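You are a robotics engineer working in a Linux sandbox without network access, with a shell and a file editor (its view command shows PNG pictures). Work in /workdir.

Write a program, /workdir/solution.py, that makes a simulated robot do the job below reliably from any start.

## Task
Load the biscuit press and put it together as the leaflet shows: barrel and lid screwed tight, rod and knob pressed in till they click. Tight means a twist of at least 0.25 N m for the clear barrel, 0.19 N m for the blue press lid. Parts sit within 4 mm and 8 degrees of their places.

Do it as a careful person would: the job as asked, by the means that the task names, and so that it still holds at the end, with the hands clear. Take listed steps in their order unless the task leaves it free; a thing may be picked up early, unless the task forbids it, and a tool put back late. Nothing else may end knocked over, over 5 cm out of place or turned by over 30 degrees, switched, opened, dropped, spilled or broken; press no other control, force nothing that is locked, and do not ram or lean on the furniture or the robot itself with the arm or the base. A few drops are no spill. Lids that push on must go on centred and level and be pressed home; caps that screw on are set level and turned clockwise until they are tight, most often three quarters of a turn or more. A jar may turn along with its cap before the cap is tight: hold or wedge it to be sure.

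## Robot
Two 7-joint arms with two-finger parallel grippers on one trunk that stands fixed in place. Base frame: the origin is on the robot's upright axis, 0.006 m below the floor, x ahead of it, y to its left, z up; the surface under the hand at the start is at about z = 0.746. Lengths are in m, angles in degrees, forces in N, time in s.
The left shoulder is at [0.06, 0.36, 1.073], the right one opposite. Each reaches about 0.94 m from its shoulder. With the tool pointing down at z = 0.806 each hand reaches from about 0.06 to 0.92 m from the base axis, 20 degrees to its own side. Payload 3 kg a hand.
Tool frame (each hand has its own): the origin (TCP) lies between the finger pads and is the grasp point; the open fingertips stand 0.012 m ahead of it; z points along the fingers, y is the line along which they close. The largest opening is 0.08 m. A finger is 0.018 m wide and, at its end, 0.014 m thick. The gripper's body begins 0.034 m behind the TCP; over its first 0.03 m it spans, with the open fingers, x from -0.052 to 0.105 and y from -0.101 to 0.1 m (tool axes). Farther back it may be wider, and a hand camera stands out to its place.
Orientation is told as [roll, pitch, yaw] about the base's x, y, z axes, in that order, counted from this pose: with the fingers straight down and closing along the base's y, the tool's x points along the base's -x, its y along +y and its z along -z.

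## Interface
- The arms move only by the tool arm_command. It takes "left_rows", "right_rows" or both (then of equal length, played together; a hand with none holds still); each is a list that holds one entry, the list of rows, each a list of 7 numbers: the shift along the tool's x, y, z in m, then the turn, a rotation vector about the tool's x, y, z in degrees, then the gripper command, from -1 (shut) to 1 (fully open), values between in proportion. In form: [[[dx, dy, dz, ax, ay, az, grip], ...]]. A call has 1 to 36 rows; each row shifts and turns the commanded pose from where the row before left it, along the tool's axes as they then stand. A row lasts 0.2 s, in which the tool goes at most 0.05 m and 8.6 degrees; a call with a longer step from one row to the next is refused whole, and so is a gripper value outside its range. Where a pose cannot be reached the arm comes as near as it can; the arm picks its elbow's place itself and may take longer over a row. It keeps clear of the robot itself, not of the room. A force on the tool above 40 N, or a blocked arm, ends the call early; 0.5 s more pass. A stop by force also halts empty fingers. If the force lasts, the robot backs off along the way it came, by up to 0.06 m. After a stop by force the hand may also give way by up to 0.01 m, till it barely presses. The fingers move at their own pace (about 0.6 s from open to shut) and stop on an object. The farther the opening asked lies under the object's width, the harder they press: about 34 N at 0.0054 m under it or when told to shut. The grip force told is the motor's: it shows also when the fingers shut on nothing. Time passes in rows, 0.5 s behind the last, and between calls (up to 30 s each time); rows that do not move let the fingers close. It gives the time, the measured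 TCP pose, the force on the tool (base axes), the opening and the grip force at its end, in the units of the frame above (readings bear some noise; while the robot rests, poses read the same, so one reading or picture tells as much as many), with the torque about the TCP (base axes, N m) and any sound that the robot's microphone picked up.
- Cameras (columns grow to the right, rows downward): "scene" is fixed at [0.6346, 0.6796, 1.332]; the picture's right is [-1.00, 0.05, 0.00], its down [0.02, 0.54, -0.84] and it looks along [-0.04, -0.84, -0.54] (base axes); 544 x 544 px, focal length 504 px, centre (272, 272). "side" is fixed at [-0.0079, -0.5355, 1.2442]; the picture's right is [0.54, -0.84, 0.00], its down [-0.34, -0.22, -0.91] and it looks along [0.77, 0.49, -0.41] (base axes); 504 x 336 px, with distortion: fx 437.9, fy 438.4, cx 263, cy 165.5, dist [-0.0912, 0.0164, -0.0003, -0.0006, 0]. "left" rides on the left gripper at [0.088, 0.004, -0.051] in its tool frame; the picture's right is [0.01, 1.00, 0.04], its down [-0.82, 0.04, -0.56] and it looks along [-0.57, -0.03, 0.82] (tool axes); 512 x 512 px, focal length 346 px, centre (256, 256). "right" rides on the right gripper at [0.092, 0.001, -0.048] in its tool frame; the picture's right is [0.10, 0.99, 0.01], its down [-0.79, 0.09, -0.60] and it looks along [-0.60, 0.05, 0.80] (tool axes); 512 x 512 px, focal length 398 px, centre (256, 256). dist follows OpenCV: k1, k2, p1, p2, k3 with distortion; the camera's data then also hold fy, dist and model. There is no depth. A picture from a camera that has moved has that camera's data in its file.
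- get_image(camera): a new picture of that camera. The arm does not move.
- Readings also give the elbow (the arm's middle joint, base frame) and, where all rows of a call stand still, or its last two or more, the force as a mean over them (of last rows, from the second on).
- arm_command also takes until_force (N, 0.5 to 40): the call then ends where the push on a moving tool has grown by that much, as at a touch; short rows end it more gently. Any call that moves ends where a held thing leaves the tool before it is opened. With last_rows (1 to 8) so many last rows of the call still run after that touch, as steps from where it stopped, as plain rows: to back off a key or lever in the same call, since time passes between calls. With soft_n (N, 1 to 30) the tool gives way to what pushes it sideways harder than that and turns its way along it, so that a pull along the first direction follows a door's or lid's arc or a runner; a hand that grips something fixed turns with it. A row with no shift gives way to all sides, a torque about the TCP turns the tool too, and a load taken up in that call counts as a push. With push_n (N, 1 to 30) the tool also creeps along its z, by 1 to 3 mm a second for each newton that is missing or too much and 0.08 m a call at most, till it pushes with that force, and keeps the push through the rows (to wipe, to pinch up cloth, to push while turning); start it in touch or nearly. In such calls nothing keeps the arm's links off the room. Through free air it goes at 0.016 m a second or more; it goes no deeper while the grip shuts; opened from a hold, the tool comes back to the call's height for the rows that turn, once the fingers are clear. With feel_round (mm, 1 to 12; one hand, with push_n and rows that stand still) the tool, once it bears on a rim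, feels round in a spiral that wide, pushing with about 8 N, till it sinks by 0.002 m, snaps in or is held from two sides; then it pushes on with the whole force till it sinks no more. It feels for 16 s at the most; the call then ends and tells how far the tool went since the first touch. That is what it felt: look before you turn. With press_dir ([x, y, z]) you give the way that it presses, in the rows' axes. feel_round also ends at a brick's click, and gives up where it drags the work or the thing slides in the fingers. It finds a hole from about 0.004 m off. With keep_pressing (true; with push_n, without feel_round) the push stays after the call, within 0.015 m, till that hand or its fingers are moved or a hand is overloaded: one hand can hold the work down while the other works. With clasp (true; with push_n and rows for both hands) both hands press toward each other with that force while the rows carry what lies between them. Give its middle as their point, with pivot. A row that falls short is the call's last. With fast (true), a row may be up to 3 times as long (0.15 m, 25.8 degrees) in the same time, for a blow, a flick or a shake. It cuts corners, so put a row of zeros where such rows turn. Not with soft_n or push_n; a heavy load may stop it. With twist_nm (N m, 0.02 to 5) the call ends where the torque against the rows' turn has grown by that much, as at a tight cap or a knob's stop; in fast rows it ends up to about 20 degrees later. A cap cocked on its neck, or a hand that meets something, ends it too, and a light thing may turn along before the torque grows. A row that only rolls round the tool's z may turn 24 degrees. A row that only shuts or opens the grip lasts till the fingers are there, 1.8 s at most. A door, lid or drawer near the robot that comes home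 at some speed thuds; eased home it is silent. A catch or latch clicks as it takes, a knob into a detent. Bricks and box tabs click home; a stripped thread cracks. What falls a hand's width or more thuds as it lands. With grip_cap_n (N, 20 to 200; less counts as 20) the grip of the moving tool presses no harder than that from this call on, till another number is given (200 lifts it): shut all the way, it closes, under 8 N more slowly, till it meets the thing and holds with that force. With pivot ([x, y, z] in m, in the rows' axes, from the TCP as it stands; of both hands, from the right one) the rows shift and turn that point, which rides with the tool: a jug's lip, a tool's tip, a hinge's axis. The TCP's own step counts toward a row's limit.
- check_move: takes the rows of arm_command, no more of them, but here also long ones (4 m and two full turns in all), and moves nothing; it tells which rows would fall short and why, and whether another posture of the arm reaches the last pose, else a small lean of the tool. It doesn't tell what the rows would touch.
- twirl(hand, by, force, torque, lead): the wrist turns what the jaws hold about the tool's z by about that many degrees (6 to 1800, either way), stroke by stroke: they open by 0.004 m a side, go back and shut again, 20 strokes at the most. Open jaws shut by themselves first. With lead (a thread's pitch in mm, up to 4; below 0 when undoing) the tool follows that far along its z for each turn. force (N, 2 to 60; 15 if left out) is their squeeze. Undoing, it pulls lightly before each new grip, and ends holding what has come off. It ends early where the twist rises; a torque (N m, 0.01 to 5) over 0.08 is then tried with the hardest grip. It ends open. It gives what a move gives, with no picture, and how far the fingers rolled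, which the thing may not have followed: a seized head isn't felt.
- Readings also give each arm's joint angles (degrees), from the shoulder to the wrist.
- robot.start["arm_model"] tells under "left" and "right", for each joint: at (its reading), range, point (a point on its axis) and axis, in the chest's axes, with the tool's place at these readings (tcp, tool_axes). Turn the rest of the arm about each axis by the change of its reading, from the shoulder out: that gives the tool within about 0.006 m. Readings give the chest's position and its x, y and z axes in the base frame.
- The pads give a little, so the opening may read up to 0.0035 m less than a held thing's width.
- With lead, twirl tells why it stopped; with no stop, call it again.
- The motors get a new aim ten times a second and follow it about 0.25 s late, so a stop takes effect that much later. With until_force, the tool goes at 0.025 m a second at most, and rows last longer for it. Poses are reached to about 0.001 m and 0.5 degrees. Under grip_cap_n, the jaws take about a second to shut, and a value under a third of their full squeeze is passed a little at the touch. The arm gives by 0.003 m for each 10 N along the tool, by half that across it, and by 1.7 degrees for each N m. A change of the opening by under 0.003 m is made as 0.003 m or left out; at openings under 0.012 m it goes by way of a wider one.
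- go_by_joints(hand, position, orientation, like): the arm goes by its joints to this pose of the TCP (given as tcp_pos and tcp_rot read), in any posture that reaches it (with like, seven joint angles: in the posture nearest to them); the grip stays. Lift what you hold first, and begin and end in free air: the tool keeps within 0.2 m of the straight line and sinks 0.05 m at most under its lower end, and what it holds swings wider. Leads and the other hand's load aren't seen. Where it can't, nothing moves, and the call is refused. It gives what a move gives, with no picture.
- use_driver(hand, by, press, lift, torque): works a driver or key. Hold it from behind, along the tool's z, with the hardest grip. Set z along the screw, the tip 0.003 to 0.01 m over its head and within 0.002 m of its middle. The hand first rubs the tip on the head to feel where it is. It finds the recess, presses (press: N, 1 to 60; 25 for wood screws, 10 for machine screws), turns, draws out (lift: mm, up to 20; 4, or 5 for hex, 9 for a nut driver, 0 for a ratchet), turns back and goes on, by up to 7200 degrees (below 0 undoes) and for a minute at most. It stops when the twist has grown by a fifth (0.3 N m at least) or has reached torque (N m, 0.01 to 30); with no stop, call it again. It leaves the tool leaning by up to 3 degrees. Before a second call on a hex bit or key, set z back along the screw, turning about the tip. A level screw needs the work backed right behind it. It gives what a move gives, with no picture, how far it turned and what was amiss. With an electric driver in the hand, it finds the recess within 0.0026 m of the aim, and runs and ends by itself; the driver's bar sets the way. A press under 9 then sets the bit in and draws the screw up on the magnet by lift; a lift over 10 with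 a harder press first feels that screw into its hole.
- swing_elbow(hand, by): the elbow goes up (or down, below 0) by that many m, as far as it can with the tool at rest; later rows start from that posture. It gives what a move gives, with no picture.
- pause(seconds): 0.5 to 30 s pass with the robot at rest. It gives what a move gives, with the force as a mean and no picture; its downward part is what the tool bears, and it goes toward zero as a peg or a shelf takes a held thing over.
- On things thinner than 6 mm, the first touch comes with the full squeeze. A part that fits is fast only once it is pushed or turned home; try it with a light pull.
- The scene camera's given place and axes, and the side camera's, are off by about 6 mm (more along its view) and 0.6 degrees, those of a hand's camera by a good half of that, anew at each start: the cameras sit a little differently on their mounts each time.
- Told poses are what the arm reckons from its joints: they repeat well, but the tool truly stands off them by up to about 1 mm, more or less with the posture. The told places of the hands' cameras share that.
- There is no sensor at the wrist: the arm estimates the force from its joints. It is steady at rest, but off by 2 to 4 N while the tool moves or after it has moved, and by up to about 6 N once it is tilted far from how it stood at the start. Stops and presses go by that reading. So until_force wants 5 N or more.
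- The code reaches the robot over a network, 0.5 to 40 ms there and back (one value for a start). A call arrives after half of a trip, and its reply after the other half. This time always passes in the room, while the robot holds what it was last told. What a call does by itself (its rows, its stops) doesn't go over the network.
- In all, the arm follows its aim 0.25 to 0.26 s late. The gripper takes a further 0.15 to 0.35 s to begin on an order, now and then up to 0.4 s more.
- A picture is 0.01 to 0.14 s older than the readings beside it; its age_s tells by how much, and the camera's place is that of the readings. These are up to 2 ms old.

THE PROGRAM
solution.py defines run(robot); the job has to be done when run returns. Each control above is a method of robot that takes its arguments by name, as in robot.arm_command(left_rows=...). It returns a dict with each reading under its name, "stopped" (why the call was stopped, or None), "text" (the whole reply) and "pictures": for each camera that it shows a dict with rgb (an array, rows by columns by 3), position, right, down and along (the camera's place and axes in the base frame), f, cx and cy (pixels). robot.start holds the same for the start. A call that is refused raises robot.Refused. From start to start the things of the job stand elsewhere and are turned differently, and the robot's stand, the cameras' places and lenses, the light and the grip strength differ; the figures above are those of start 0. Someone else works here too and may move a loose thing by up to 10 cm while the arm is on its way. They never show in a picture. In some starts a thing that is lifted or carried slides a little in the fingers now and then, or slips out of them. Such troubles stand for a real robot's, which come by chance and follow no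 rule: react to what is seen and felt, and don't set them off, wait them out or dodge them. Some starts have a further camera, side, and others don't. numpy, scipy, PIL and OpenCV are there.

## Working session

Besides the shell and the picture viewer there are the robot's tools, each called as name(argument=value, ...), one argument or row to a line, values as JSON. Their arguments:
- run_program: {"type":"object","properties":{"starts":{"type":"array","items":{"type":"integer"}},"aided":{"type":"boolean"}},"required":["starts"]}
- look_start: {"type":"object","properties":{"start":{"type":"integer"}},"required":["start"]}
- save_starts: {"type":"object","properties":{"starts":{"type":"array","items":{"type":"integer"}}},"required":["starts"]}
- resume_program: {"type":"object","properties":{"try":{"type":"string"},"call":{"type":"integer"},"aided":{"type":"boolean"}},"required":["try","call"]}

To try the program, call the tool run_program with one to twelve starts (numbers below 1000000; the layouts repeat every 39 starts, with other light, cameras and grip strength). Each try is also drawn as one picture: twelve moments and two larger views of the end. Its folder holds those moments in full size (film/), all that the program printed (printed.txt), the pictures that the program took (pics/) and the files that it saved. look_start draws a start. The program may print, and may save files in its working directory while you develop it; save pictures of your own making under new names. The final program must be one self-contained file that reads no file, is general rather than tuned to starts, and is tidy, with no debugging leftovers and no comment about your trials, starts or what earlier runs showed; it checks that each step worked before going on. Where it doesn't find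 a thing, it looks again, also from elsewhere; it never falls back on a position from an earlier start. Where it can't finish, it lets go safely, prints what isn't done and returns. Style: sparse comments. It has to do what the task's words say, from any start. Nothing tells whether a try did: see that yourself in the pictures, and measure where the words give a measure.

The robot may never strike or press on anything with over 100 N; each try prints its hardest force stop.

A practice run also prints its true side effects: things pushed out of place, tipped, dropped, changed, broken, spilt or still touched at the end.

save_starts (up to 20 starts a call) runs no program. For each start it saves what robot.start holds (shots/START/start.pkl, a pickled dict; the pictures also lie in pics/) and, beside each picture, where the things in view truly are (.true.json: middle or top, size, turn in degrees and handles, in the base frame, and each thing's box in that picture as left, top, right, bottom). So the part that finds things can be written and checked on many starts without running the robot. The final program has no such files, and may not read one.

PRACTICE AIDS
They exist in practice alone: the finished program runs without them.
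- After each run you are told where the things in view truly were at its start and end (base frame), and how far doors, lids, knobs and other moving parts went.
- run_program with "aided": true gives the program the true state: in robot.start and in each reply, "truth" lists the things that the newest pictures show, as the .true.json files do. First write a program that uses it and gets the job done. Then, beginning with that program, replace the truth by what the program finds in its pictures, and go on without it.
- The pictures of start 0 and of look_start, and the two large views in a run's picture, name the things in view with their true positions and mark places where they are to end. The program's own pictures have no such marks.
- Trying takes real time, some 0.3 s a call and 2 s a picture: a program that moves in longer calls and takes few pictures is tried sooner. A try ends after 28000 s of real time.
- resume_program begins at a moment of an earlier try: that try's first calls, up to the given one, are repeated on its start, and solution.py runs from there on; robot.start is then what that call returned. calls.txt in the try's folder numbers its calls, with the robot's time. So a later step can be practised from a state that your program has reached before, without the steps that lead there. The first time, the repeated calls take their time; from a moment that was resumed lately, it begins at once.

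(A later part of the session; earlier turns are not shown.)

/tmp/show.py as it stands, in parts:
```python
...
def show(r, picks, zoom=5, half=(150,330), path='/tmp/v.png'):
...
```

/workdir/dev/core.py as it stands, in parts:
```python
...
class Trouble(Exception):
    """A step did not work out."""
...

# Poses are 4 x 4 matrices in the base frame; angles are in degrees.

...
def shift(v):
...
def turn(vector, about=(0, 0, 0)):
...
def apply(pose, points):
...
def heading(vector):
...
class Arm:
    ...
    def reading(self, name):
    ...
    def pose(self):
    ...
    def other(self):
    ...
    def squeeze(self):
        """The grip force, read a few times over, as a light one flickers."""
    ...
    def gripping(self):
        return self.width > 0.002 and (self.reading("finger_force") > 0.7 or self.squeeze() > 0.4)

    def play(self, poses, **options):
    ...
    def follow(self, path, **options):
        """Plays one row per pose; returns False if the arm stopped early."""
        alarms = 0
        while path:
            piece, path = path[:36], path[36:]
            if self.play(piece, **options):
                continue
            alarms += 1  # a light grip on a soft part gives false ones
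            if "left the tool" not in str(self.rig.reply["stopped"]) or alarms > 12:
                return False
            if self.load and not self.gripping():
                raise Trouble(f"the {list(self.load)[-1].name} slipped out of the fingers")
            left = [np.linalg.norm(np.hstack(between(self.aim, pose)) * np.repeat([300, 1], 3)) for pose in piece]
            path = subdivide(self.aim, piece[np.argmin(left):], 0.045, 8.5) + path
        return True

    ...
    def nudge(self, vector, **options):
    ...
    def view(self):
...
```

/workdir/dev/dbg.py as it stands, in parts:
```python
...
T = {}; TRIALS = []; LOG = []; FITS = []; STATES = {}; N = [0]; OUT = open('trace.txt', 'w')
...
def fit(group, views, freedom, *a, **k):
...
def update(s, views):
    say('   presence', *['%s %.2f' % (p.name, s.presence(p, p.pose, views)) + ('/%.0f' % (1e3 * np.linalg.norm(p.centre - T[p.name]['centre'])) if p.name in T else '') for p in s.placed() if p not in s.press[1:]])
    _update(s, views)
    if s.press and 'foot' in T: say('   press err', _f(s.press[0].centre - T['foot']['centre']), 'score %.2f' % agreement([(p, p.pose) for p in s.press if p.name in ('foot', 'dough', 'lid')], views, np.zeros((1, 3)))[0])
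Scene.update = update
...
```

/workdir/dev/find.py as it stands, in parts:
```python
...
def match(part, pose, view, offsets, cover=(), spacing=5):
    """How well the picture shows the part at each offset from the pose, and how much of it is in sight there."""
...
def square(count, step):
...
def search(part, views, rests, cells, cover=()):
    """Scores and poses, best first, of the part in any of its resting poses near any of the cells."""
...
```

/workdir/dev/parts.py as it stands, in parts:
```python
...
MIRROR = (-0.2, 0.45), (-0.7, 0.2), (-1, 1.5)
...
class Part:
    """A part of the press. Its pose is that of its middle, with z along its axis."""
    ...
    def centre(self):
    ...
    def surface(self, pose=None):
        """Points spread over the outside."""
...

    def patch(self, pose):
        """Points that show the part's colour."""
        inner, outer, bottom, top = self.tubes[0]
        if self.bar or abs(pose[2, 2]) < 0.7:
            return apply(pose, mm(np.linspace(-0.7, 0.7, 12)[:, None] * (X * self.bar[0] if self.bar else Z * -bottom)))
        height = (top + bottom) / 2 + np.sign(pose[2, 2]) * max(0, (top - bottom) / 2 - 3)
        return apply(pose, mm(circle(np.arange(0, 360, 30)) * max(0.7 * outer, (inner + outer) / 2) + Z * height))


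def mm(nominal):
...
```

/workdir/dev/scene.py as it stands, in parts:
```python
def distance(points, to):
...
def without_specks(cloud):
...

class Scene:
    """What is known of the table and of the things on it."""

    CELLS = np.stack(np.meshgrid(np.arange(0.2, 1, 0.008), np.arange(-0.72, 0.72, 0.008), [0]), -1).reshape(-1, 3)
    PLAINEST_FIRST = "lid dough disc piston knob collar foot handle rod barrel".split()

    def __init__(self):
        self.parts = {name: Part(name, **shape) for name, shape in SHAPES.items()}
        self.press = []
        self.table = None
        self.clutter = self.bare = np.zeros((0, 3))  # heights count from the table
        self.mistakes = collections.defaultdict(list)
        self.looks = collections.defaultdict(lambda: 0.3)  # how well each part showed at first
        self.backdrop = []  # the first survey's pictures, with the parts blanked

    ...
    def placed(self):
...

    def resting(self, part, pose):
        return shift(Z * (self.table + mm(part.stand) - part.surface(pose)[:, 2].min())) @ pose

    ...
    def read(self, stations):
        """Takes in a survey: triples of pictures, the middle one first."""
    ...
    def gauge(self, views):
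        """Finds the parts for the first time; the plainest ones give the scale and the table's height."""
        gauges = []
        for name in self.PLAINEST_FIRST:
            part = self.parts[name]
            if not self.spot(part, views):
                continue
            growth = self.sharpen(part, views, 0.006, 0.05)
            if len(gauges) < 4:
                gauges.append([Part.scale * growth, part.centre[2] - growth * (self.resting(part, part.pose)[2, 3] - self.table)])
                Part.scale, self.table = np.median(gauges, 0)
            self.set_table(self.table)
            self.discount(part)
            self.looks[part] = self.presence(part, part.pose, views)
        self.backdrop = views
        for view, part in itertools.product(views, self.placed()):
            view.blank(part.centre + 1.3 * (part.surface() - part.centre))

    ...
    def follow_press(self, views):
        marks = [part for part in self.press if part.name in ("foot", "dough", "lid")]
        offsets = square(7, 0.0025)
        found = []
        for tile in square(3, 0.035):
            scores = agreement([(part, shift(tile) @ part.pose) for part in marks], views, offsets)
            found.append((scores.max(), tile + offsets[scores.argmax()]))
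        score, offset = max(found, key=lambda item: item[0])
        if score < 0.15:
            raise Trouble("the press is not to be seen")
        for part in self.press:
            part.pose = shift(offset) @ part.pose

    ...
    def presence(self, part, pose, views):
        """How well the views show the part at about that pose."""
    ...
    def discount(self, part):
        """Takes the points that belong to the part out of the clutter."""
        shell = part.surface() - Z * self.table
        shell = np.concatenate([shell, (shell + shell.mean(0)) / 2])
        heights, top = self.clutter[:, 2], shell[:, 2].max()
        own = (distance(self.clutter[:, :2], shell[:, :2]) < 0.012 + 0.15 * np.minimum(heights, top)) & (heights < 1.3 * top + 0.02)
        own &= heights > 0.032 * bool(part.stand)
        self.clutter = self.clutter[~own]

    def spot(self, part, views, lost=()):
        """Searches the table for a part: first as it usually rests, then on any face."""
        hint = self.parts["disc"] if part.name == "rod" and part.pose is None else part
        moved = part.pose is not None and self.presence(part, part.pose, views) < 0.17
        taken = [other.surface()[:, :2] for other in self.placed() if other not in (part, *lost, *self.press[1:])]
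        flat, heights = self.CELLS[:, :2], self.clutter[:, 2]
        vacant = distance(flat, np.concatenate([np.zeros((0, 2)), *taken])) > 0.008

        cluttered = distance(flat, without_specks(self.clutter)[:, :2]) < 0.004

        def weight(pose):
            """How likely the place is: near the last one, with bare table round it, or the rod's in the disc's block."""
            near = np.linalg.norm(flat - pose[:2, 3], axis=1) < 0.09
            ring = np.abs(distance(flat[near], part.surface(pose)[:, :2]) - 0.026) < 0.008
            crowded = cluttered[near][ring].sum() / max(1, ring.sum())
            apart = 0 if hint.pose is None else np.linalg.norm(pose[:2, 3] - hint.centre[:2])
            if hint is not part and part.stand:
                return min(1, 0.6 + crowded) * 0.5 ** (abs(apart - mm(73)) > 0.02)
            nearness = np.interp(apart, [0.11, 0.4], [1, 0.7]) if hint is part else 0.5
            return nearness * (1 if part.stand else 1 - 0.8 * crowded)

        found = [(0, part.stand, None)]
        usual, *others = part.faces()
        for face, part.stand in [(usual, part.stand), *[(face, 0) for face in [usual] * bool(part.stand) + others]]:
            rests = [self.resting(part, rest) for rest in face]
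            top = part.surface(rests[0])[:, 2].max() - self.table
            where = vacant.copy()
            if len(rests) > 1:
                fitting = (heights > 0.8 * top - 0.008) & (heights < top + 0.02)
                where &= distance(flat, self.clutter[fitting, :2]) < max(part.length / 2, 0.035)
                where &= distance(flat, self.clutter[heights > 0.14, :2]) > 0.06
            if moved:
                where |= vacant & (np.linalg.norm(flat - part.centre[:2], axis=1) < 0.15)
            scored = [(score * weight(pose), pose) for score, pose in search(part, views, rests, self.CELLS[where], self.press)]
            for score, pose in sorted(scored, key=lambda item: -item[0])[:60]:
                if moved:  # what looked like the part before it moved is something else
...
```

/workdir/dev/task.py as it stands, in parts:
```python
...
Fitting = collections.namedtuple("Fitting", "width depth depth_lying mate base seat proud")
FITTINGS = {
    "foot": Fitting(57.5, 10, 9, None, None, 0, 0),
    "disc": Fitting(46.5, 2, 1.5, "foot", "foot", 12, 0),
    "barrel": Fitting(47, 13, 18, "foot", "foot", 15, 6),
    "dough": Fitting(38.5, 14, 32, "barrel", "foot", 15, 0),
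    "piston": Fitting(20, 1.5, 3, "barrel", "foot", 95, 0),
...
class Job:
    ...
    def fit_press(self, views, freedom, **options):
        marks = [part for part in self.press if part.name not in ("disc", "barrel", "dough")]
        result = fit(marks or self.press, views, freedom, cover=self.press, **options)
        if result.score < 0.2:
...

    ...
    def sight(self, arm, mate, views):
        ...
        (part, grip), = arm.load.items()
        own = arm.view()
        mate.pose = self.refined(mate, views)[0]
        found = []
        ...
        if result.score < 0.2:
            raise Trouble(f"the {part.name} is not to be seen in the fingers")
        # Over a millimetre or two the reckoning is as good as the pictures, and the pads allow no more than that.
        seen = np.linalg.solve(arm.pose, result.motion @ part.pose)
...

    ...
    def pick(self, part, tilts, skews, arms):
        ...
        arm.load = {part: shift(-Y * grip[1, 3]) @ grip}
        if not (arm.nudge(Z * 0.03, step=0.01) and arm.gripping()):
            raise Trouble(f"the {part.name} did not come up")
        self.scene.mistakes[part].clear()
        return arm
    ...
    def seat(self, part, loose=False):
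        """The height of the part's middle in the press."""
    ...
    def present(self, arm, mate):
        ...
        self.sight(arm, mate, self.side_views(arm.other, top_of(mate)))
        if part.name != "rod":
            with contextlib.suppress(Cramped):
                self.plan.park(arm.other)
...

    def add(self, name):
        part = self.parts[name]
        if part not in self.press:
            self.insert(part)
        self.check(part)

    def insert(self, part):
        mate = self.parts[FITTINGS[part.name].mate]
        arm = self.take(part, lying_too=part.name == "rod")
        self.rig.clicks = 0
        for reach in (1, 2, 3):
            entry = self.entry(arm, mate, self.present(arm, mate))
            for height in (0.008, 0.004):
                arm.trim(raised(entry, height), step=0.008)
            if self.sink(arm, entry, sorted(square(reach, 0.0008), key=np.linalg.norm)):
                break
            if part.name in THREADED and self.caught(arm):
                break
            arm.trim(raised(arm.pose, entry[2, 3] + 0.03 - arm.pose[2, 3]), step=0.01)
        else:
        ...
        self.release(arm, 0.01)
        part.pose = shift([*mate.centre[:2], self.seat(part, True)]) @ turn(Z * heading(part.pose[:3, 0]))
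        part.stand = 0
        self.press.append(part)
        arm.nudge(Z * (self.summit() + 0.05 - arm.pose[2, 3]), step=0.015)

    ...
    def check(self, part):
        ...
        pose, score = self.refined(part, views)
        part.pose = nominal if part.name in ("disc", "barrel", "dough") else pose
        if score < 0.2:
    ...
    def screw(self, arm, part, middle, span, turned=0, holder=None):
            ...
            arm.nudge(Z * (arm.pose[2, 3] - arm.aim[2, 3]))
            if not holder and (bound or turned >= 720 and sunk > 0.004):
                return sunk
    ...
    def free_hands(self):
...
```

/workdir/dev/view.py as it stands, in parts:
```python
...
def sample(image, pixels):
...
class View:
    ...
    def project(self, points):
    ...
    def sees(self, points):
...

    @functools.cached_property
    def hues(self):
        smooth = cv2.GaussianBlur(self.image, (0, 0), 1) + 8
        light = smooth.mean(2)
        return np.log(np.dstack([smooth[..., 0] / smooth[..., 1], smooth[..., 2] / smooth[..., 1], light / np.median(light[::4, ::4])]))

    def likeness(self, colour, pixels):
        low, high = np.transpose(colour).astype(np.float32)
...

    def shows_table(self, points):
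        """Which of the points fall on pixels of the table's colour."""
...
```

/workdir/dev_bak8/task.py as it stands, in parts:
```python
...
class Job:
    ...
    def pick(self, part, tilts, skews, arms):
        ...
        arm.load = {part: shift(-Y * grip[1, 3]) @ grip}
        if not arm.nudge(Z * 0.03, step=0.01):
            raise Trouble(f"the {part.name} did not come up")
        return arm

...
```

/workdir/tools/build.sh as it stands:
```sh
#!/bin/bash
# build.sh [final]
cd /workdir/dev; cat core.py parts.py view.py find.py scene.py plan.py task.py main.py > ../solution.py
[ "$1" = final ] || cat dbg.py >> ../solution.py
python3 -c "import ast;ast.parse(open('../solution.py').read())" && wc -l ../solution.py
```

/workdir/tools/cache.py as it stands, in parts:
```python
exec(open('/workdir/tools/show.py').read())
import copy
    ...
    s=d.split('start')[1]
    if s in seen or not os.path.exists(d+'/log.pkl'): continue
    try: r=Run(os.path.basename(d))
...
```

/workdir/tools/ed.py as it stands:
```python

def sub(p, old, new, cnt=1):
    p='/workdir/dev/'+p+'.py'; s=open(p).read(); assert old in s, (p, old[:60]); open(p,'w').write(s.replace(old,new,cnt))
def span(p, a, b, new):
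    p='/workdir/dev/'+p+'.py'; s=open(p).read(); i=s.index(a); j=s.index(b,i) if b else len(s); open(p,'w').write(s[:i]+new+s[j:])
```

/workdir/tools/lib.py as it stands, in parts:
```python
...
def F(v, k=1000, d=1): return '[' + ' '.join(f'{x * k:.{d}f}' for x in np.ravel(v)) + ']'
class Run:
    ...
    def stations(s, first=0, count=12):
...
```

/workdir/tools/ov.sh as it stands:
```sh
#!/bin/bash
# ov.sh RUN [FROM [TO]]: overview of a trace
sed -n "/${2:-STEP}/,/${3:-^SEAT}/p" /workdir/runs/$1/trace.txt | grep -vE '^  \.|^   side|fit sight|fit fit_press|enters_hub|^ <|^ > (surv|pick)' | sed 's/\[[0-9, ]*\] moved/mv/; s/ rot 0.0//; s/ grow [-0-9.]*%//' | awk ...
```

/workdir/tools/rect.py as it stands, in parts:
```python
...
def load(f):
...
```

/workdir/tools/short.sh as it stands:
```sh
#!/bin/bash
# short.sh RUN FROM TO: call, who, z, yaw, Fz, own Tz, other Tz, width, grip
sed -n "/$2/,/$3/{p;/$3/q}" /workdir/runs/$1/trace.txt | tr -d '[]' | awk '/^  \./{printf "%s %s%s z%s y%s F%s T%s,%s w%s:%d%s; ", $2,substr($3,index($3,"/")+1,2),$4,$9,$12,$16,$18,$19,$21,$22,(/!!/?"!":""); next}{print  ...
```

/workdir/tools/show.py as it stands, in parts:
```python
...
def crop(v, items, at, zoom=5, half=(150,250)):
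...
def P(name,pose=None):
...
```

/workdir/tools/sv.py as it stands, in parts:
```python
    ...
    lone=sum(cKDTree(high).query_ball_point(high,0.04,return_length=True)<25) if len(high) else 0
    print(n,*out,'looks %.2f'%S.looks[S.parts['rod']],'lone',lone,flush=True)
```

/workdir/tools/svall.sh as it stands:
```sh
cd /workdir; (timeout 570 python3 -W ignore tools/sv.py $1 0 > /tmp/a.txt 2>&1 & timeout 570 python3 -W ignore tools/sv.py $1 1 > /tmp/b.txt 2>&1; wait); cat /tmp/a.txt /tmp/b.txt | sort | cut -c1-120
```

```bash
cd /workdir && grep -B1 'FAILED.*not to be seen in the f' runs/046*/trace.txt | grep fit | cut -c6-170; tools/ov.sh 046_start150 'STEP.*dough' | head -12;  tools/ov.sh 046_start147 'STEP.*rod' | head -14; grep 'spot rod' runs/046*/trace.txt | cut -c6-; tools/ov.sh 046_start143 'STEP.*rod' 'STEP.*lid' | grep -v presence
```

```text
046_start146/trace.txt-  fit sight knob [969, 972, 975] moved [-0.9 -0.3 -1.7] rot -0.7 err [0.0 -0.4 -1.5] tilt 0  score 0.17 0.20
046_start146/trace.txt:FAILED 977 click on the knob Trouble('the knob is not to be seen in the fingers') ['fit_knob', 'add', 'insert', 'present', 'sight', 'sight']
046_start150/trace.txt-  fit sight disc [187, 190, 193] moved [-0.4 -0.1 0.1] rot -2.5 err [12.4 -53.1 -36.1] tilt 0  score 0.01 0.00
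046_start150/trace.txt-  fit sight dough [641, 644, 647] moved [0.6 -0.1 0.1] rot 1.0 err [9.2 -6.8 -143.1] tilt 0  score 0.07 0.00
STEP 617 load the dough
  fit locate dough mv [0.2 -3.3 0.2] err [-0.2 -0.4 1.2] tilt 0 score 0.67 0.68
  fit refined barrel mv [-0.1 0.4 -0.6] err [0.4 -0.6 0.9] tilt 0  score 0.57 0.57
FAILED 649 load the dough Trouble('the dough is not to be seen in the fingers') ['add', 'insert', 'present', 'sight', 'sight']
   presence foot 0.46/1 dough 0.27/15 piston 0.72/2 rod 0.25/5 lid 0.78/2 collar 0.61/3 handle 0.63/3 knob 0.67/4
   spot dough [473 32 777] z1.0 0 score 0.41 rival 0.27 err [7 -3 -14] tilt 0
   press err [3.0 -5.6 0.9] score 0.39
STEP 765 load the dough
  fit locate collar mv [-0.2 -3.3 -0.2] err [-0.2 -0.2 0.7] tilt 0 score 0.83 0.87
 > set_down 775 right
FAILED 782 load the dough Trouble('the dough cannot be taken') ['add', 'insert', 'take']
   presence foot 0.41/6 dough 0.36/15 piston 0.70/2 rod 0.27/5 lid 0.78/2 collar 0.60/1 handle 0.65/3 knob 0.67/4
STEP 681 click in the rod
  fit locate rod mv [0.4 4.1 -0.0] err [57.6 116.4 0.5] tilt 0 score 0.11 0.02
FAILED 688 click in the rod Trouble('the rod is not where it was seen') ['fit_rod', 'add', 'insert', 'take', 'pick', 'locate']
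   presence foot 0.64/1 rod 0.14/126 lid 0.75/1 collar 0.71/5 handle 0.59/1 knob 0.66/3
   spot rod [453 -2 779] z1.0 0 score 0.21 rival 0.18 err [-231 -48 -3] tilt 0
   press err [0.9 -0.9 0.6] score 0.30
STEP 797 click in the rod
  fit locate rod mv [-2.8 13.4 0.1] err [-231.2 -32.9 -3.1] tilt 0 score 0.07 0.00
FAILED 803 click in the rod Trouble('the rod is not where it was seen') ['fit_rod', 'add', 'insert', 'take', 'pick', 'locate']
   presence foot 0.62/1 rod 0.29/233 lid 0.76/1 collar 0.72/5 handle 0.60/1 knob 0.67/3
   spot rod [338 -12 779] z-1.0 0 score 0.22 rival 0.22 err [-347 -57 -3] tilt 0
   press err [0.9 -0.9 0.6] score 0.27
STEP 914 click in the rod
  fit locate rod mv [-3.5 -16.8 0.1] err [-353.1 -70.2 -3.1] tilt 0 score 0.00 0.00
046_start143/trace.txt:   spot rod [540 15 779] z1.0 4 score 0.23 rival 0.17 err [-1 5 -2] tilt 0
046_start146/trace.txt:   spot rod [675 223 780] z1.0 4 score 0.21 rival 0.18 err [-3 -0 -3] tilt 0
046_start147/trace.txt:   spot rod [745 160 783] z1.0 4 score 0.17 rival 0.16 err [61 115 1] tilt 0
046_start147/trace.txt:   spot rod [453 -2 779] z1.0 0 score 0.21 rival 0.18 err [-231 -48 -3] tilt 0
046_start147/trace.txt:   spot rod [338 -12 779] z-1.0 0 score 0.22 rival 0.22 err [-347 -57 -3] tilt 0
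046_start147/trace.txt:   spot rod [450 0 779] z-1.0 0 score 0.27 rival 0.25 err [-234 -45 -3] tilt 0
046_start150/trace.txt:   spot rod [755 -12 785] z1.0 4 score 0.27 rival 0.16 err [-1 1 -1] tilt 0
046_start151/trace.txt:   spot rod [630 -50 783] z1.0 4 score 0.24 rival 0.17 err [-4 0 -1] tilt 0
046_start152/trace.txt:   spot rod [615 202 793] z1.0 4 score 0.29 rival 0.23 err [-1 5 -1] tilt 0
STEP 537 click in the rod
  fit locate rod mv [-1.4 -3.9 -0.6] err [-1.2 1.7 -0.4] tilt 0 score 0.37 0.33
FAILED 549 click in the rod Trouble('the rod slipped out of the fingers') ['fit_rod', 'add', 'insert', 'present', 'go', 'travel', 'follow']
   press err [14.5 -38.7 0.2] score 0.21
STEP 658 click in the rod
  fit locate rod mv [2.4 -2.0 0.1] err [1.4 -0.4 0.3] tilt 0 score 0.48 0.46
FAILED 678 click in the rod Trouble('the press is not where it was') ['fit_rod', 'add', 'insert', 'present', 'side_views', 'locate_press', 'fit_press']
 > set_down 679 left
   press err [-0.5 -1.2 0.2] score 0.22
STEP 794 click in the rod
  fit locate rod mv [-0.3 0.6 0.0] err [1.0 1.2 0.5] tilt 0 score 0.62 0.56
  SIGHT rod shift [0.1 -0.3 -0.1] turn [0.4 -0.0 0.0] relerr [-0.3 0.3 -0.0] blind [-0.4 0.6 0.1] tilt 0
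 > sink 819 left  
  fit refined rod mv [0.4 -0.7 -0.1] rot 0.2 err [0.6 -0.7 1.8] tilt 0  score 0.43 0.39
 > click 838 rod piston  
STEP 855 screw on the lid
```

```bash
cd /workdir && W=1500 tools/short.sh 046_start150 'STEP.*disc' 'FAILED' | grep -v 'fit\|side\|^$'; W=1500 tools/short.sh 046_start150 'STEP 617' 'FAILED' | grep -v 'fit\|side\|^$'; cat > /tmp/d.py <<'EOF'
exec(open('/workdir/tools/show.py').read())
rows=[]
for n in ('046_start147','046_start146','046_start152'):
    r=Run(n); T=r.log[35]['T']; Part.scale=r.log[-1]['k']; p=P('rod',shift(T['rod']['centre'])); ims=[]
    for s in r.stations():
        v=s[0]
        if v.sees(p.centre):
            sc=match(p,p.pose,v,square(3,0.0015))[0].max(); im=crop(v,[],p.centre,zoom=3,half=(90,130)).copy(); cv2.putText(im,'%.2f'%sc,(3,18),0,0.6,(255,0,0),2); ims.append(im)
    rows.append(np.hstack((ims+[ims[0]*0]*8)[:8]))
Image.fromarray(np.vstack(rows)).save('/tmp/m.png')
EOF
python3 -W ignore /tmp/d.py
```

```text
STEP 168 lay in the star disc
169 trl z1089.7 y0 F0 T-0.09,-0.06 w80.0:0; 
 > pick 169 disc   
170 trl z819.8 y-45 F1 T-0.26,-0.05 w80.0:0; 173 cil z819.5 y45 F-3 T-0.03,-0.09 w80.0:0; 
176 trl z793.3 y45 F-1 T-0.05,-0.08 w67.0:0; 177 trl z774.4 y45 F-1 T0.04,-0.08 w67.0:0; 178 jal z774.5 y45 F-1 T-0.22,-0.1 w49.3:27; 179 nul z804.2 y45 F-2 T-0.08,-0.11 w49.3:27; 180 trl z895.5 y-59 F-0 T-0.18,-0.1 w25.0:0!; 181 sql z895.6 y-59 F-1 T-0.04,-0.08 w0.0:20; 182 sql z895.5 y-59 F-1 T-0.04,-0.07 w0.0:20; 183 sql z895.6 y-59 F-1 T-0.04,-0.07 w0.0:20; 184 trl z799.2 y-75 F-0 T0.0,-0.15 w0.0:21; 185 trr z877.8 y145 F-0 T-0.19,0.04 w79.5:0; 188 trr z864.5 y108 F-0 T-0.17,0.05 w79.5:0; 191 trr z879.5 y70 F-1 T-0.21,0.04 w79.5:0; 
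FAILED 195 lay in the star disc Trouble('the disc is not to be seen in the fingers') 'add', 'insert', 'present', 'sight', 'sight'
STEP 617 load the dough
618 trl z1089.1 y0 F-1 T-0.12,-0.66 w72.3:0; 619 trr z1092.2 y0 F0 T-0.09,-0.08 w79.8:0; 
 > pick 619 dough   
620 trl z870.7 y-105 F-1 T-0.13,-0.05 w80.0:0; 623 cil z870.3 y-15 F-0 T-0.23,-0.11 w80.0:0; 
626 trl z843.3 y-15 F-1 T0.0,-0.12 w57.9:0; 627 trl z808.4 y-15 F-1 T-0.08,-0.16 w57.9:0; 628 jal z808.3 y-15 F-2 T-0.02,-0.18 w49.9:0; 629 jal z808.3 y-15 F-2 T-0.02,-0.18 w38.2:1!; 630 jal z808.3 y-15 F-2 T-0.17,-0.18 w38.2:1; 631 grl z808.3 y-15 F-2 T-0.16,-0.18 w38.2:1; 632 grl z819.3 y-15 F-3 T-0.17,-0.18 w38.2:1; 633 sql z819.2 y-15 F-3 T-0.17,-0.19 w38.2:1; 634 sql z819.2 y-15 F-3 T-0.17,-0.18 w38.2:1; 635 sql z819.2 y-15 F-3 T-0.17,-0.19 w38.2:1; 636 grl z808.8 y-15 F3 T-0.04,-0.19 w38.4:2; 637 nul z837.9 y-15 F-2 T-0.2,-0.18 w38.2:1; 638 trl z964.3 y-75 F-2 T0.04,-0.11 w38.2:1; 639 trr z962.0 y145 F1 T-0.19,-0.21 w79.8:0; 642 trr z962.9 y108 F0 T-0.3,-0.13 w79.8:0; 645 trr z962.6 y70 F0 T-0.22,-0.04 w79.8:0; 
FAILED 649 load the dough Trouble('the dough is not to be seen in the fingers') 'add', 'insert', 'present', 'sight', 'sight'
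```

View /tmp/m.png

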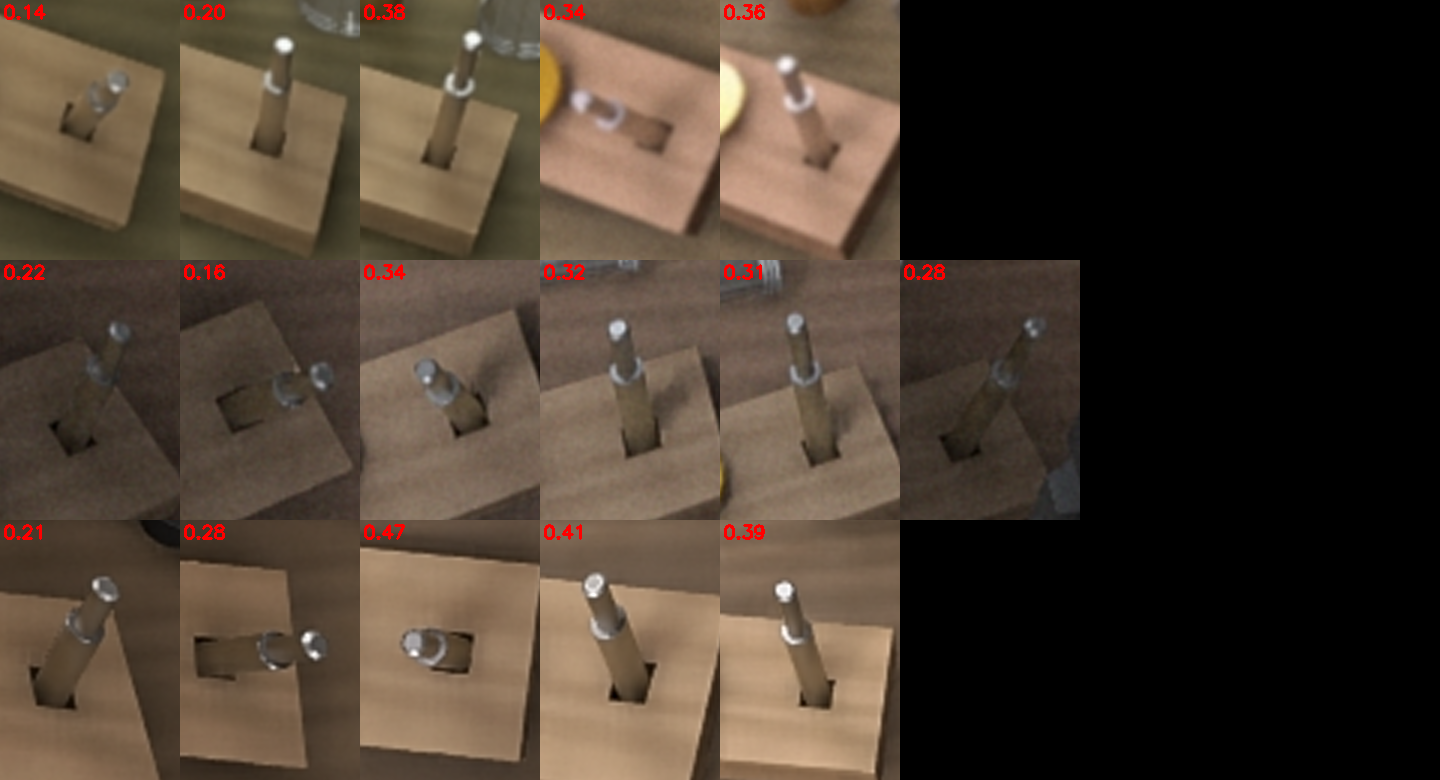

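```bash
cd /workdir && cat > /tmp/q.py <<'EOF'
import pickle,glob,numpy as np,re
for d in sorted(glob.glob('/workdir/runs/04[2-9]*/log.pkl')):
    l=pickle.load(open(d,'rb'))[0]; out=[]; tr=open(d.replace('log.pkl','trace.txt')).read()
    for i,e in enumerate(l):
        if 'dough' in e['load']:
            g=e['tool']@e['load']['dough']; n=l[i-3]['n']
            f=[re.search(r' w [\d.]+ ([\d.]+)',x)[1] for x in tr.split('\n') if x.startswith('  . ') and n-12<int(x.split()[1])<n and x.split()[3]==e['side'][0]]
            out.append([round(1e3*(x['T']['dough']['centre'][2]-g[2,3]),1) for x in l[i-3:i+1]]); out+=f[-6:]
    if out: print(d.split('/')[3],'%.2f'%l[-1]['k'],*out)
EOF
python3 /tmp/q.py | sed 's/np.float64//g'
```

```text
043_start139 0.98 [(-11.6), (-12.6), (-13.6), (-13.6)] 1.9 1.6 1.7 1.6 3.6 3.2
043_start142 0.93 [(-3.3), (-3.3), (-3.3), (-3.3)] 2.3 2.1 1.7 2.0 1.8 1.4
044_start138 0.96 [(-7.0), (-8.0), (-9.0), (-10.0)] 1.9 1.9 2.0 1.7 3.4 2.9
044_start143 0.93 [(-301.8), (-301.8), (-301.8), (-301.8)] 0.0 [(-301.8), (-301.8), (-301.8), (-301.8)] 0.2 0.1 0.0 [(-301.8), (-301.8), (-301.8), (-301.8)] 0.1 0.0 0.2 [(-302.1), (-302.1), (-302.1), (-302.1)] 2.1 2.0 1.9 1.8 1.7 0.0 [(-302.3), (-302.3), (-302.3), (-302.3)] 2.0 1.9 1.8 1.7 0.0 0.1 [(-301.7), (-301.7), (-301.7), (-301.7)] 1.9 1.8 1.7 0.0 0.1 0.0 [(-64.6), (-64.6), (-64.6), (-64.6)] [(-67.6), (-67.6), (-67.6), (-67.6)] [(-138.1), (-138.1), (-138.1), (-138.1)] 13.3 1.5 1.9 1.5 0.0 0.0
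044_start147 0.93 [(-1.3), (-1.3), (-1.3), (-1.3)] 2.2 2.7 1.9 2.0 1.9 2.4
044_start148 1.01 [(-9.8), (-10.8), (-11.8), (-12.8)] 1.6 2.1 1.3 1.5 1.7 2.8
044_start149 1.08 [(-13.0), (-14.0), (-16.0), (-18.0)] 1.7 1.4 1.9 2.0 2.8 2.6
046_start143 0.93 [(-3.4), (-3.4), (-3.4), (-3.4)] 1.6 1.2 1.4 1.4 1.4 1.6
046_start146 1.05 [(-1.6), (-1.6), (-1.6), (-1.6)] 2.6 2.3 2.4 2.4 2.9 2.2
046_start147 0.93 [(-7.0), (-8.0), (-9.0), (-10.0)] 4.1 3.4 2.9 3.3 3.7 2.3
046_start150 1.09 [(-141.0), (-141.0), (-141.0), (-141.0)] 1.6 1.7 1.3 2.4 1.3 1.6
046_start151 0.93 [(-1.4), (-2.4), (-2.4), (-2.4)] 1.6 1.9 2.5 1.9 2.2 1.2
```

```bash
cd /workdir && cat > /tmp/e.py <<'EOF'
exec(open('/workdir/tools/ed.py').read())
sub('task','Fitting(38.5, 14, 32','Fitting(38.5, 26, 32')
sub('core','''        return self.width > 0.002 and (self.reading("finger_force") > 0.7 or self.squeeze() > 0.4)
''','''        return self.squeeze() > 0.4 and self.width > 0.002

    def check_load(self):
        if self.load and not self.gripping():
            raise Slipped(f"the {list(self.load)[-1].name} slipped out of the fingers")
''')
sub('core','''            if self.load and not self.gripping():
                raise Trouble(f"the {list(self.load)[-1].name} slipped out of the fingers")
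''','''            self.check_load()
''')
sub('core','# Poses are','''class Slipped(Trouble):
    """A part has left the fingers."""


# Poses are''')
sub('task','''        if not (arm.nudge(Z * 0.03, step=0.01) and arm.gripping()):
            raise Trouble(f"the {part.name} did not come up")
''','''        if not arm.nudge(Z * 0.03, step=0.01):
            raise Trouble(f"the {part.name} did not come up")
''')
sub('task','''        own = arm.view()
''','''        arm.check_load()
        own = arm.view()
''')
sub('task','''            raise Trouble(f"the {part.name} is not to be seen in the fingers")
''','''            return
''')
sub('task','''        if part.name != "rod":
            with''','''        if part.name not in ("rod", "dough"):  # the rod is watched going in, and the dough creeps out of its light grip
            with''')
span('task','    def add(self','    def insert','''    def add(self, name):
        part = self.parts[name]
        try:
            if part not in self.press:
                self.insert(part)
        except Slipped:
            if np.linalg.norm((part.centre - self.press[0].centre)[:2]) > 0.02:
                raise
            self.free_hands()
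            self.enrol(part)  # it may have dropped into its place
        self.check(part)

    def enrol(self, part):
        mate = self.parts[FITTINGS[part.name].mate]
        part.pose = shift([*mate.centre[:2], self.seat(part, True)]) @ turn(Z * heading(part.pose[:3, 0]))
        part.stand = 0
        self.press.append(part)

''')
sub('task','''        part.pose = shift([*mate.centre[:2], self.seat(part, True)]) @ turn(Z * heading(part.pose[:3, 0]))
        part.stand = 0
        self.press.append(part)
        arm.nudge''','''        self.enrol(part)
        arm.nudge''')
sub('task','(bound or turned >= 720 and sunk > 0.004)','(bound or turned >= 720 and sunk > (0.004 if turned < 960 else 0.001))')
sub('task','''        marks = [part for part in self.press if part.name not in ("disc", "barrel", "dough")]
        result = fit(marks or self.press, views''','''        result = fit(self.scene.marks(), views''')
sub('task','if part.name in ("disc", "barrel", "dough") else pose','if part not in self.scene.marks() else pose')
sub('scene','''        marks = [part for part in self.press if part.name in ("foot", "dough", "lid")]
''','''        marks = [part for part in self.marks() if part.name in ("foot", "lid")]
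''')
sub('scene','''    def resting(self''','''    def marks(self):
        """The parts of the press that show well enough to find it by."""
        return [part for part in self.press if part.name not in ("disc", "barrel", "dough")] or self.press

    def resting(self''')
sub('dbg',"('foot', 'dough', 'lid')","('foot', 'lid')")
sub('view','''    def shows_table''','''    @functools.cached_property
    def glints(self):
        """How much brighter than its surroundings the brightest spot near each pixel is."""
        blue = np.log(self.image[..., 2] + 8)
        return cv2.dilate(cv2.GaussianBlur(blue, (0, 0), 1.5) - cv2.GaussianBlur(blue, (0, 0), 7), np.ones((9, 9)))

    def shows_table''')
sub('scene','''            if hint is not part and part.stand:
                return min(1, 0.6 + crowded) * 0.5 ** (abs(apart - mm(73)) > 0.02)
            nearness = np.interp(apart, [0.11, 0.4], [1, 0.7]) if hint is part else 0.5
            return nearness * (1 if part.stand else 1 - 0.8 * crowded)
''','''            return np.interp(apart, [0.11, 0.4], [1, 0.7]) * (1 if part.stand else 1 - 0.8 * crowded) * gleam(part, pose, views)
''')
sub('scene','''near the last one, with bare table round it, or the rod's in the disc's block."""''','''near the last one, and with bare table round it."""''')
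sub('scene','''        hint = self.parts["disc"] if part.name == "rod" and part.pose is None else part
''','')
sub('scene','0 if hint.pose is None else np.linalg.norm(pose[:2, 3] - hint.centre[:2])','0 if part.pose is None else np.linalg.norm(pose[:2, 3] - part.centre[:2])')
sub('scene','class Scene:','''def gleam(part, pose, views):
    """The polished rod mirrors what is round it, but when it stands its tip and shoulder shine."""
    if part.colour is not MIRROR:
        return 1
    if pose[2, 2] < 0.9:
        return 0.7
    spots = apply(pose, mm(part.tubes[:, 3:]) * Z)
    glints = [sample(view.glints, view.project(spots)).min() for view in views if view.sees(spots).all()]
    return np.clip(0.3 + 5 * sum(glints) / (len(glints) + 0.5), 0.3, 1.5)


class Scene:''')
EOF
python3 /tmp/e.py; tools/build.sh; sed -i "s/    if s in seen or/    if glob.glob(f'\/workdir\/cache\/*start{s}.pkl') or s in seen or/" tools/cache.py; (python3 -W ignore tools/cache.py 0 & python3 -W ignore tools/cache.py 1; wait); sed -i "s/,'lone',lone//" tools/sv.py; bash tools/svall.sh rod | cut -c10-60 | paste - -
```

```text
1896 ../solution.py
133 WRONG rod 0.35/0.41 [153 -372 2] looks 0.28	124 WRONG rod 0.35/0.46 [243 -314 1] looks 0.31
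137 WRONG rod 0.30/0.43 [386 363 1] looks 0.30	121 rod 0.56/0.46 [223 -304 -1] looks 0.34
140 WRONG rod 0.34/0.47 [280 -193 -0] looks 0.26	141 WRONG rod 0.40/0.40 [218 -379 0] looks 0.25
139 rod 0.42/0.41 [319 -347 -0] looks 0.31	142 WRONG rod 0.48/0.53 [297 134 -3] looks 0.36
138 WRONG rod 0.36/0.50 [254 -365 -3] looks 0.30	143 WRONG rod 0.39/0.43 [422 410 -1] looks 0.30
146 WRONG rod 0.31/0.37 [137 385 -3] looks 0.25	147 WRONG rod 0.30/0.46 [239 -428 2] looks 0.32
148 WRONG rod 0.39/0.45 [419 -222 -2] looks 0.27	149 rod 0.56/0.44 [357 182 -1] looks 0.37
150 WRONG rod 0.17/0.47 [66 -351 -1] looks 0.32	151 WRONG rod 0.34/0.48 [291 438 -1] looks 0.33
152 WRONG rod 0.44/0.46 [254 270 -1] looks 0.30	
```

```bash
cd /workdir && cat > /tmp/d.py <<'EOF'
exec(open('/workdir/tools/show.py').read())
for f in sorted(glob.glob('cache/*.pkl')):
    n=os.path.basename(f)[:-4]; r=Run(n); T=r.log[35]['T']; Part.scale=r.log[-1]['k']; p=P('rod',shift(T['rod']['centre'])); sp=apply(p.pose, mm(p.tubes[:, 3:]) * Z)
    vs=[r.view(e['n']) for e in r.log[1:36:3]]
    g=np.array([sample(v.glints,v.project(sp)) for v in vs if v.sees(sp).all()])
    print(n[-3:],len(g),F(g.mean(0),1,2),'%.2f'%g.min(1).mean(),end='; ')
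EOF
python3 -W ignore /tmp/d.py
```

```text
133 6 [0.20 0.48] 0.20; 124 5 [0.25 0.47] 0.23; 137 2 [0.29 0.40] 0.29; 121 5 [0.35 0.63] 0.35; 140 6 [0.23 0.36] 0.21; 141 5 [0.45 0.67] 0.45; 139 5 [0.31 0.49] 0.31; 142 2 [0.30 0.46] 0.30; 138 3 [0.38 0.40] 0.31; 143 4 [0.36 0.24] 0.15; 146 6 [0.23 0.40] 0.23; 147 5 [0.30 0.56] 0.30; 148 2 [0.14 0.20] 0.14; 149 7 [0.36 0.65] 0.36; 150 6 [0.12 0.27] 0.10; 151 5 [0.27 0.31] 0.27; 152 5 [0.33 0.45] 0.21; 
```

```bash
cd /workdir && cat > /tmp/e.py <<'EOF'
exec(open('/workdir/tools/ed.py').read())
span('scene','def gleam(','class Scene:','')
sub('scene','    def spot(self','''    def rod_likelihood(self, pose, views):
        """The polished rod mirrors what is round it, but when it stands its tip and shoulder shine."""
        rod, disc = self.parts["rod"], self.parts["disc"]
        spots = apply(pose, mm(rod.tubes[:, 3:]) * Z)
        glints = [sample(view.glints, view.project(spots)).mean() for view in views if view.sees(spots).all()]
        gleam = np.clip(7 * sum(glints) / (len(glints) + 0.5), 0.3, 1.3) if pose[2, 2] > 0.9 else 0.8
        if disc.pose is None or not disc.stand:
            return gleam
        beside_disc = rod.stand and abs(np.linalg.norm(pose[:2, 3] - disc.centre[:2]) - mm(73)) < 0.02
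        return gleam if beside_disc else gleam / 2

    def spot(self''')
sub('scene','''            return np.interp(apart, [0.11, 0.4], [1, 0.7]) * (1 if part.stand else 1 - 0.8 * crowded) * gleam(part, pose, views)
''','''            likely = np.interp(apart, [0.11, 0.4], [1, 0.7]) * (1 if part.stand else 1 - 0.8 * crowded)
            return likely * (self.rod_likelihood(pose, views) if part.name == "rod" else 1)
''')
sub('scene','''        cluttered = distance(flat, without_specks(self.clutter)[:, :2]) < 0.004
''','''        solid = without_specks(self.clutter)
        cluttered = distance(flat, solid[:, :2]) < 0.004
        vacant &= distance(flat, solid[solid[:, 2] > 0.14, :2]) > 0.06
''')
sub('scene','''                where &= distance(flat, self.clutter[heights > 0.14, :2]) > 0.06
''','')
sub('scene','''*taken])) > 0.008

''','''*taken])) > 0.008
''')
EOF
python3 /tmp/e.py; tools/build.sh;  bash tools/svall.sh rod | cut -c10-60 | paste - -
```

```text
1897 ../solution.py
133 rod 0.37/0.16  looks 0.29	124 rod 0.33/0.20  looks 0.33
137 rod 0.33/0.19  looks 0.34	121 rod 0.49/0.20  looks 0.34
140 rod 0.30/0.21 [185 212 -0] looks 0.28	141 rod 0.34/0.18  looks 0.31
139 rod 0.38/0.18  looks 0.31	142 rod 0.42/0.25  looks 0.35
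138 rod 0.31/0.22  looks 0.32	143 rod 0.34/0.18  looks 0.30
146 rod 0.27/0.17  looks 0.25	147 rod 0.26/0.20 [239 -428 2] looks 0.31
148 rod 0.45/0.19  looks 0.36	149 rod 0.49/0.19  looks 0.37
150 rod 0.27/0.20 [66 -351 -1] looks 0.29	151 rod 0.31/0.21  looks 0.36
152 rod 0.38/0.21  looks 0.33	
```

```bash
cd /workdir && cat > /tmp/e.py <<'EOF'
exec(open('/workdir/tools/ed.py').read())
sub('scene','''        rod, disc = self.parts["rod"], self.parts["disc"]
''','''        rod = self.parts["rod"]
''')
span('scene','        if disc.pose is None or not disc.stand','    def spot(','''        in_block = rod.stand and abs(np.linalg.norm(pose[:2, 3] - self.disc_place) - mm(73)) < 0.02
        return 2 * gleam if in_block else gleam

''')
sub('scene','''        self.backdrop = []''','''        self.disc_place = np.zeros(2)  # at first, on the block that also holds the rod
        self.backdrop = []''')
sub('scene','''            self.looks[part] = self.presence(part, part.pose, views)
''','''            self.looks[part] = self.presence(part, part.pose, views)
            if part.name == "disc":
                self.disc_place = part.centre[:2]
''')
span('scene','        taken = [other','        solid = ','''        taken = np.concatenate([np.zeros((0, 2)), *[other.bulk()[:, :2] for other in self.placed()
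                                                    if other not in (part, *lost, *self.press[1:])]])
        flat, heights = self.CELLS[:, :2], self.clutter[:, 2]
        vacant = distance(flat, taken) > 0.008
''')
sub('scene','''            return likely * (self.rod''','''            likely *= 0.5 ** (distance(pose[None, :2, 3], taken)[0] < 0.008)
            return likely * (self.rod''')
sub('scene','''        shell = part.surface() - Z * self.table
        shell = np.concatenate([shell, (shell + shell.mean(0)) / 2])
''','''        shell = part.bulk() - Z * self.table
''')
sub('parts','    def patch(','''    def bulk(self):
        """Points spread over the outside and through the inside."""
        return np.concatenate([self.surface(), (self.surface() + self.centre) / 2])

    def patch(''')
EOF
python3 /tmp/e.py; tools/build.sh; python3 -W ignore tools/sv.py rod start147
```

```text
1903 ../solution.py
044_start147 rod 0.52/0.40 [239 -428 2] looks 0.31
```

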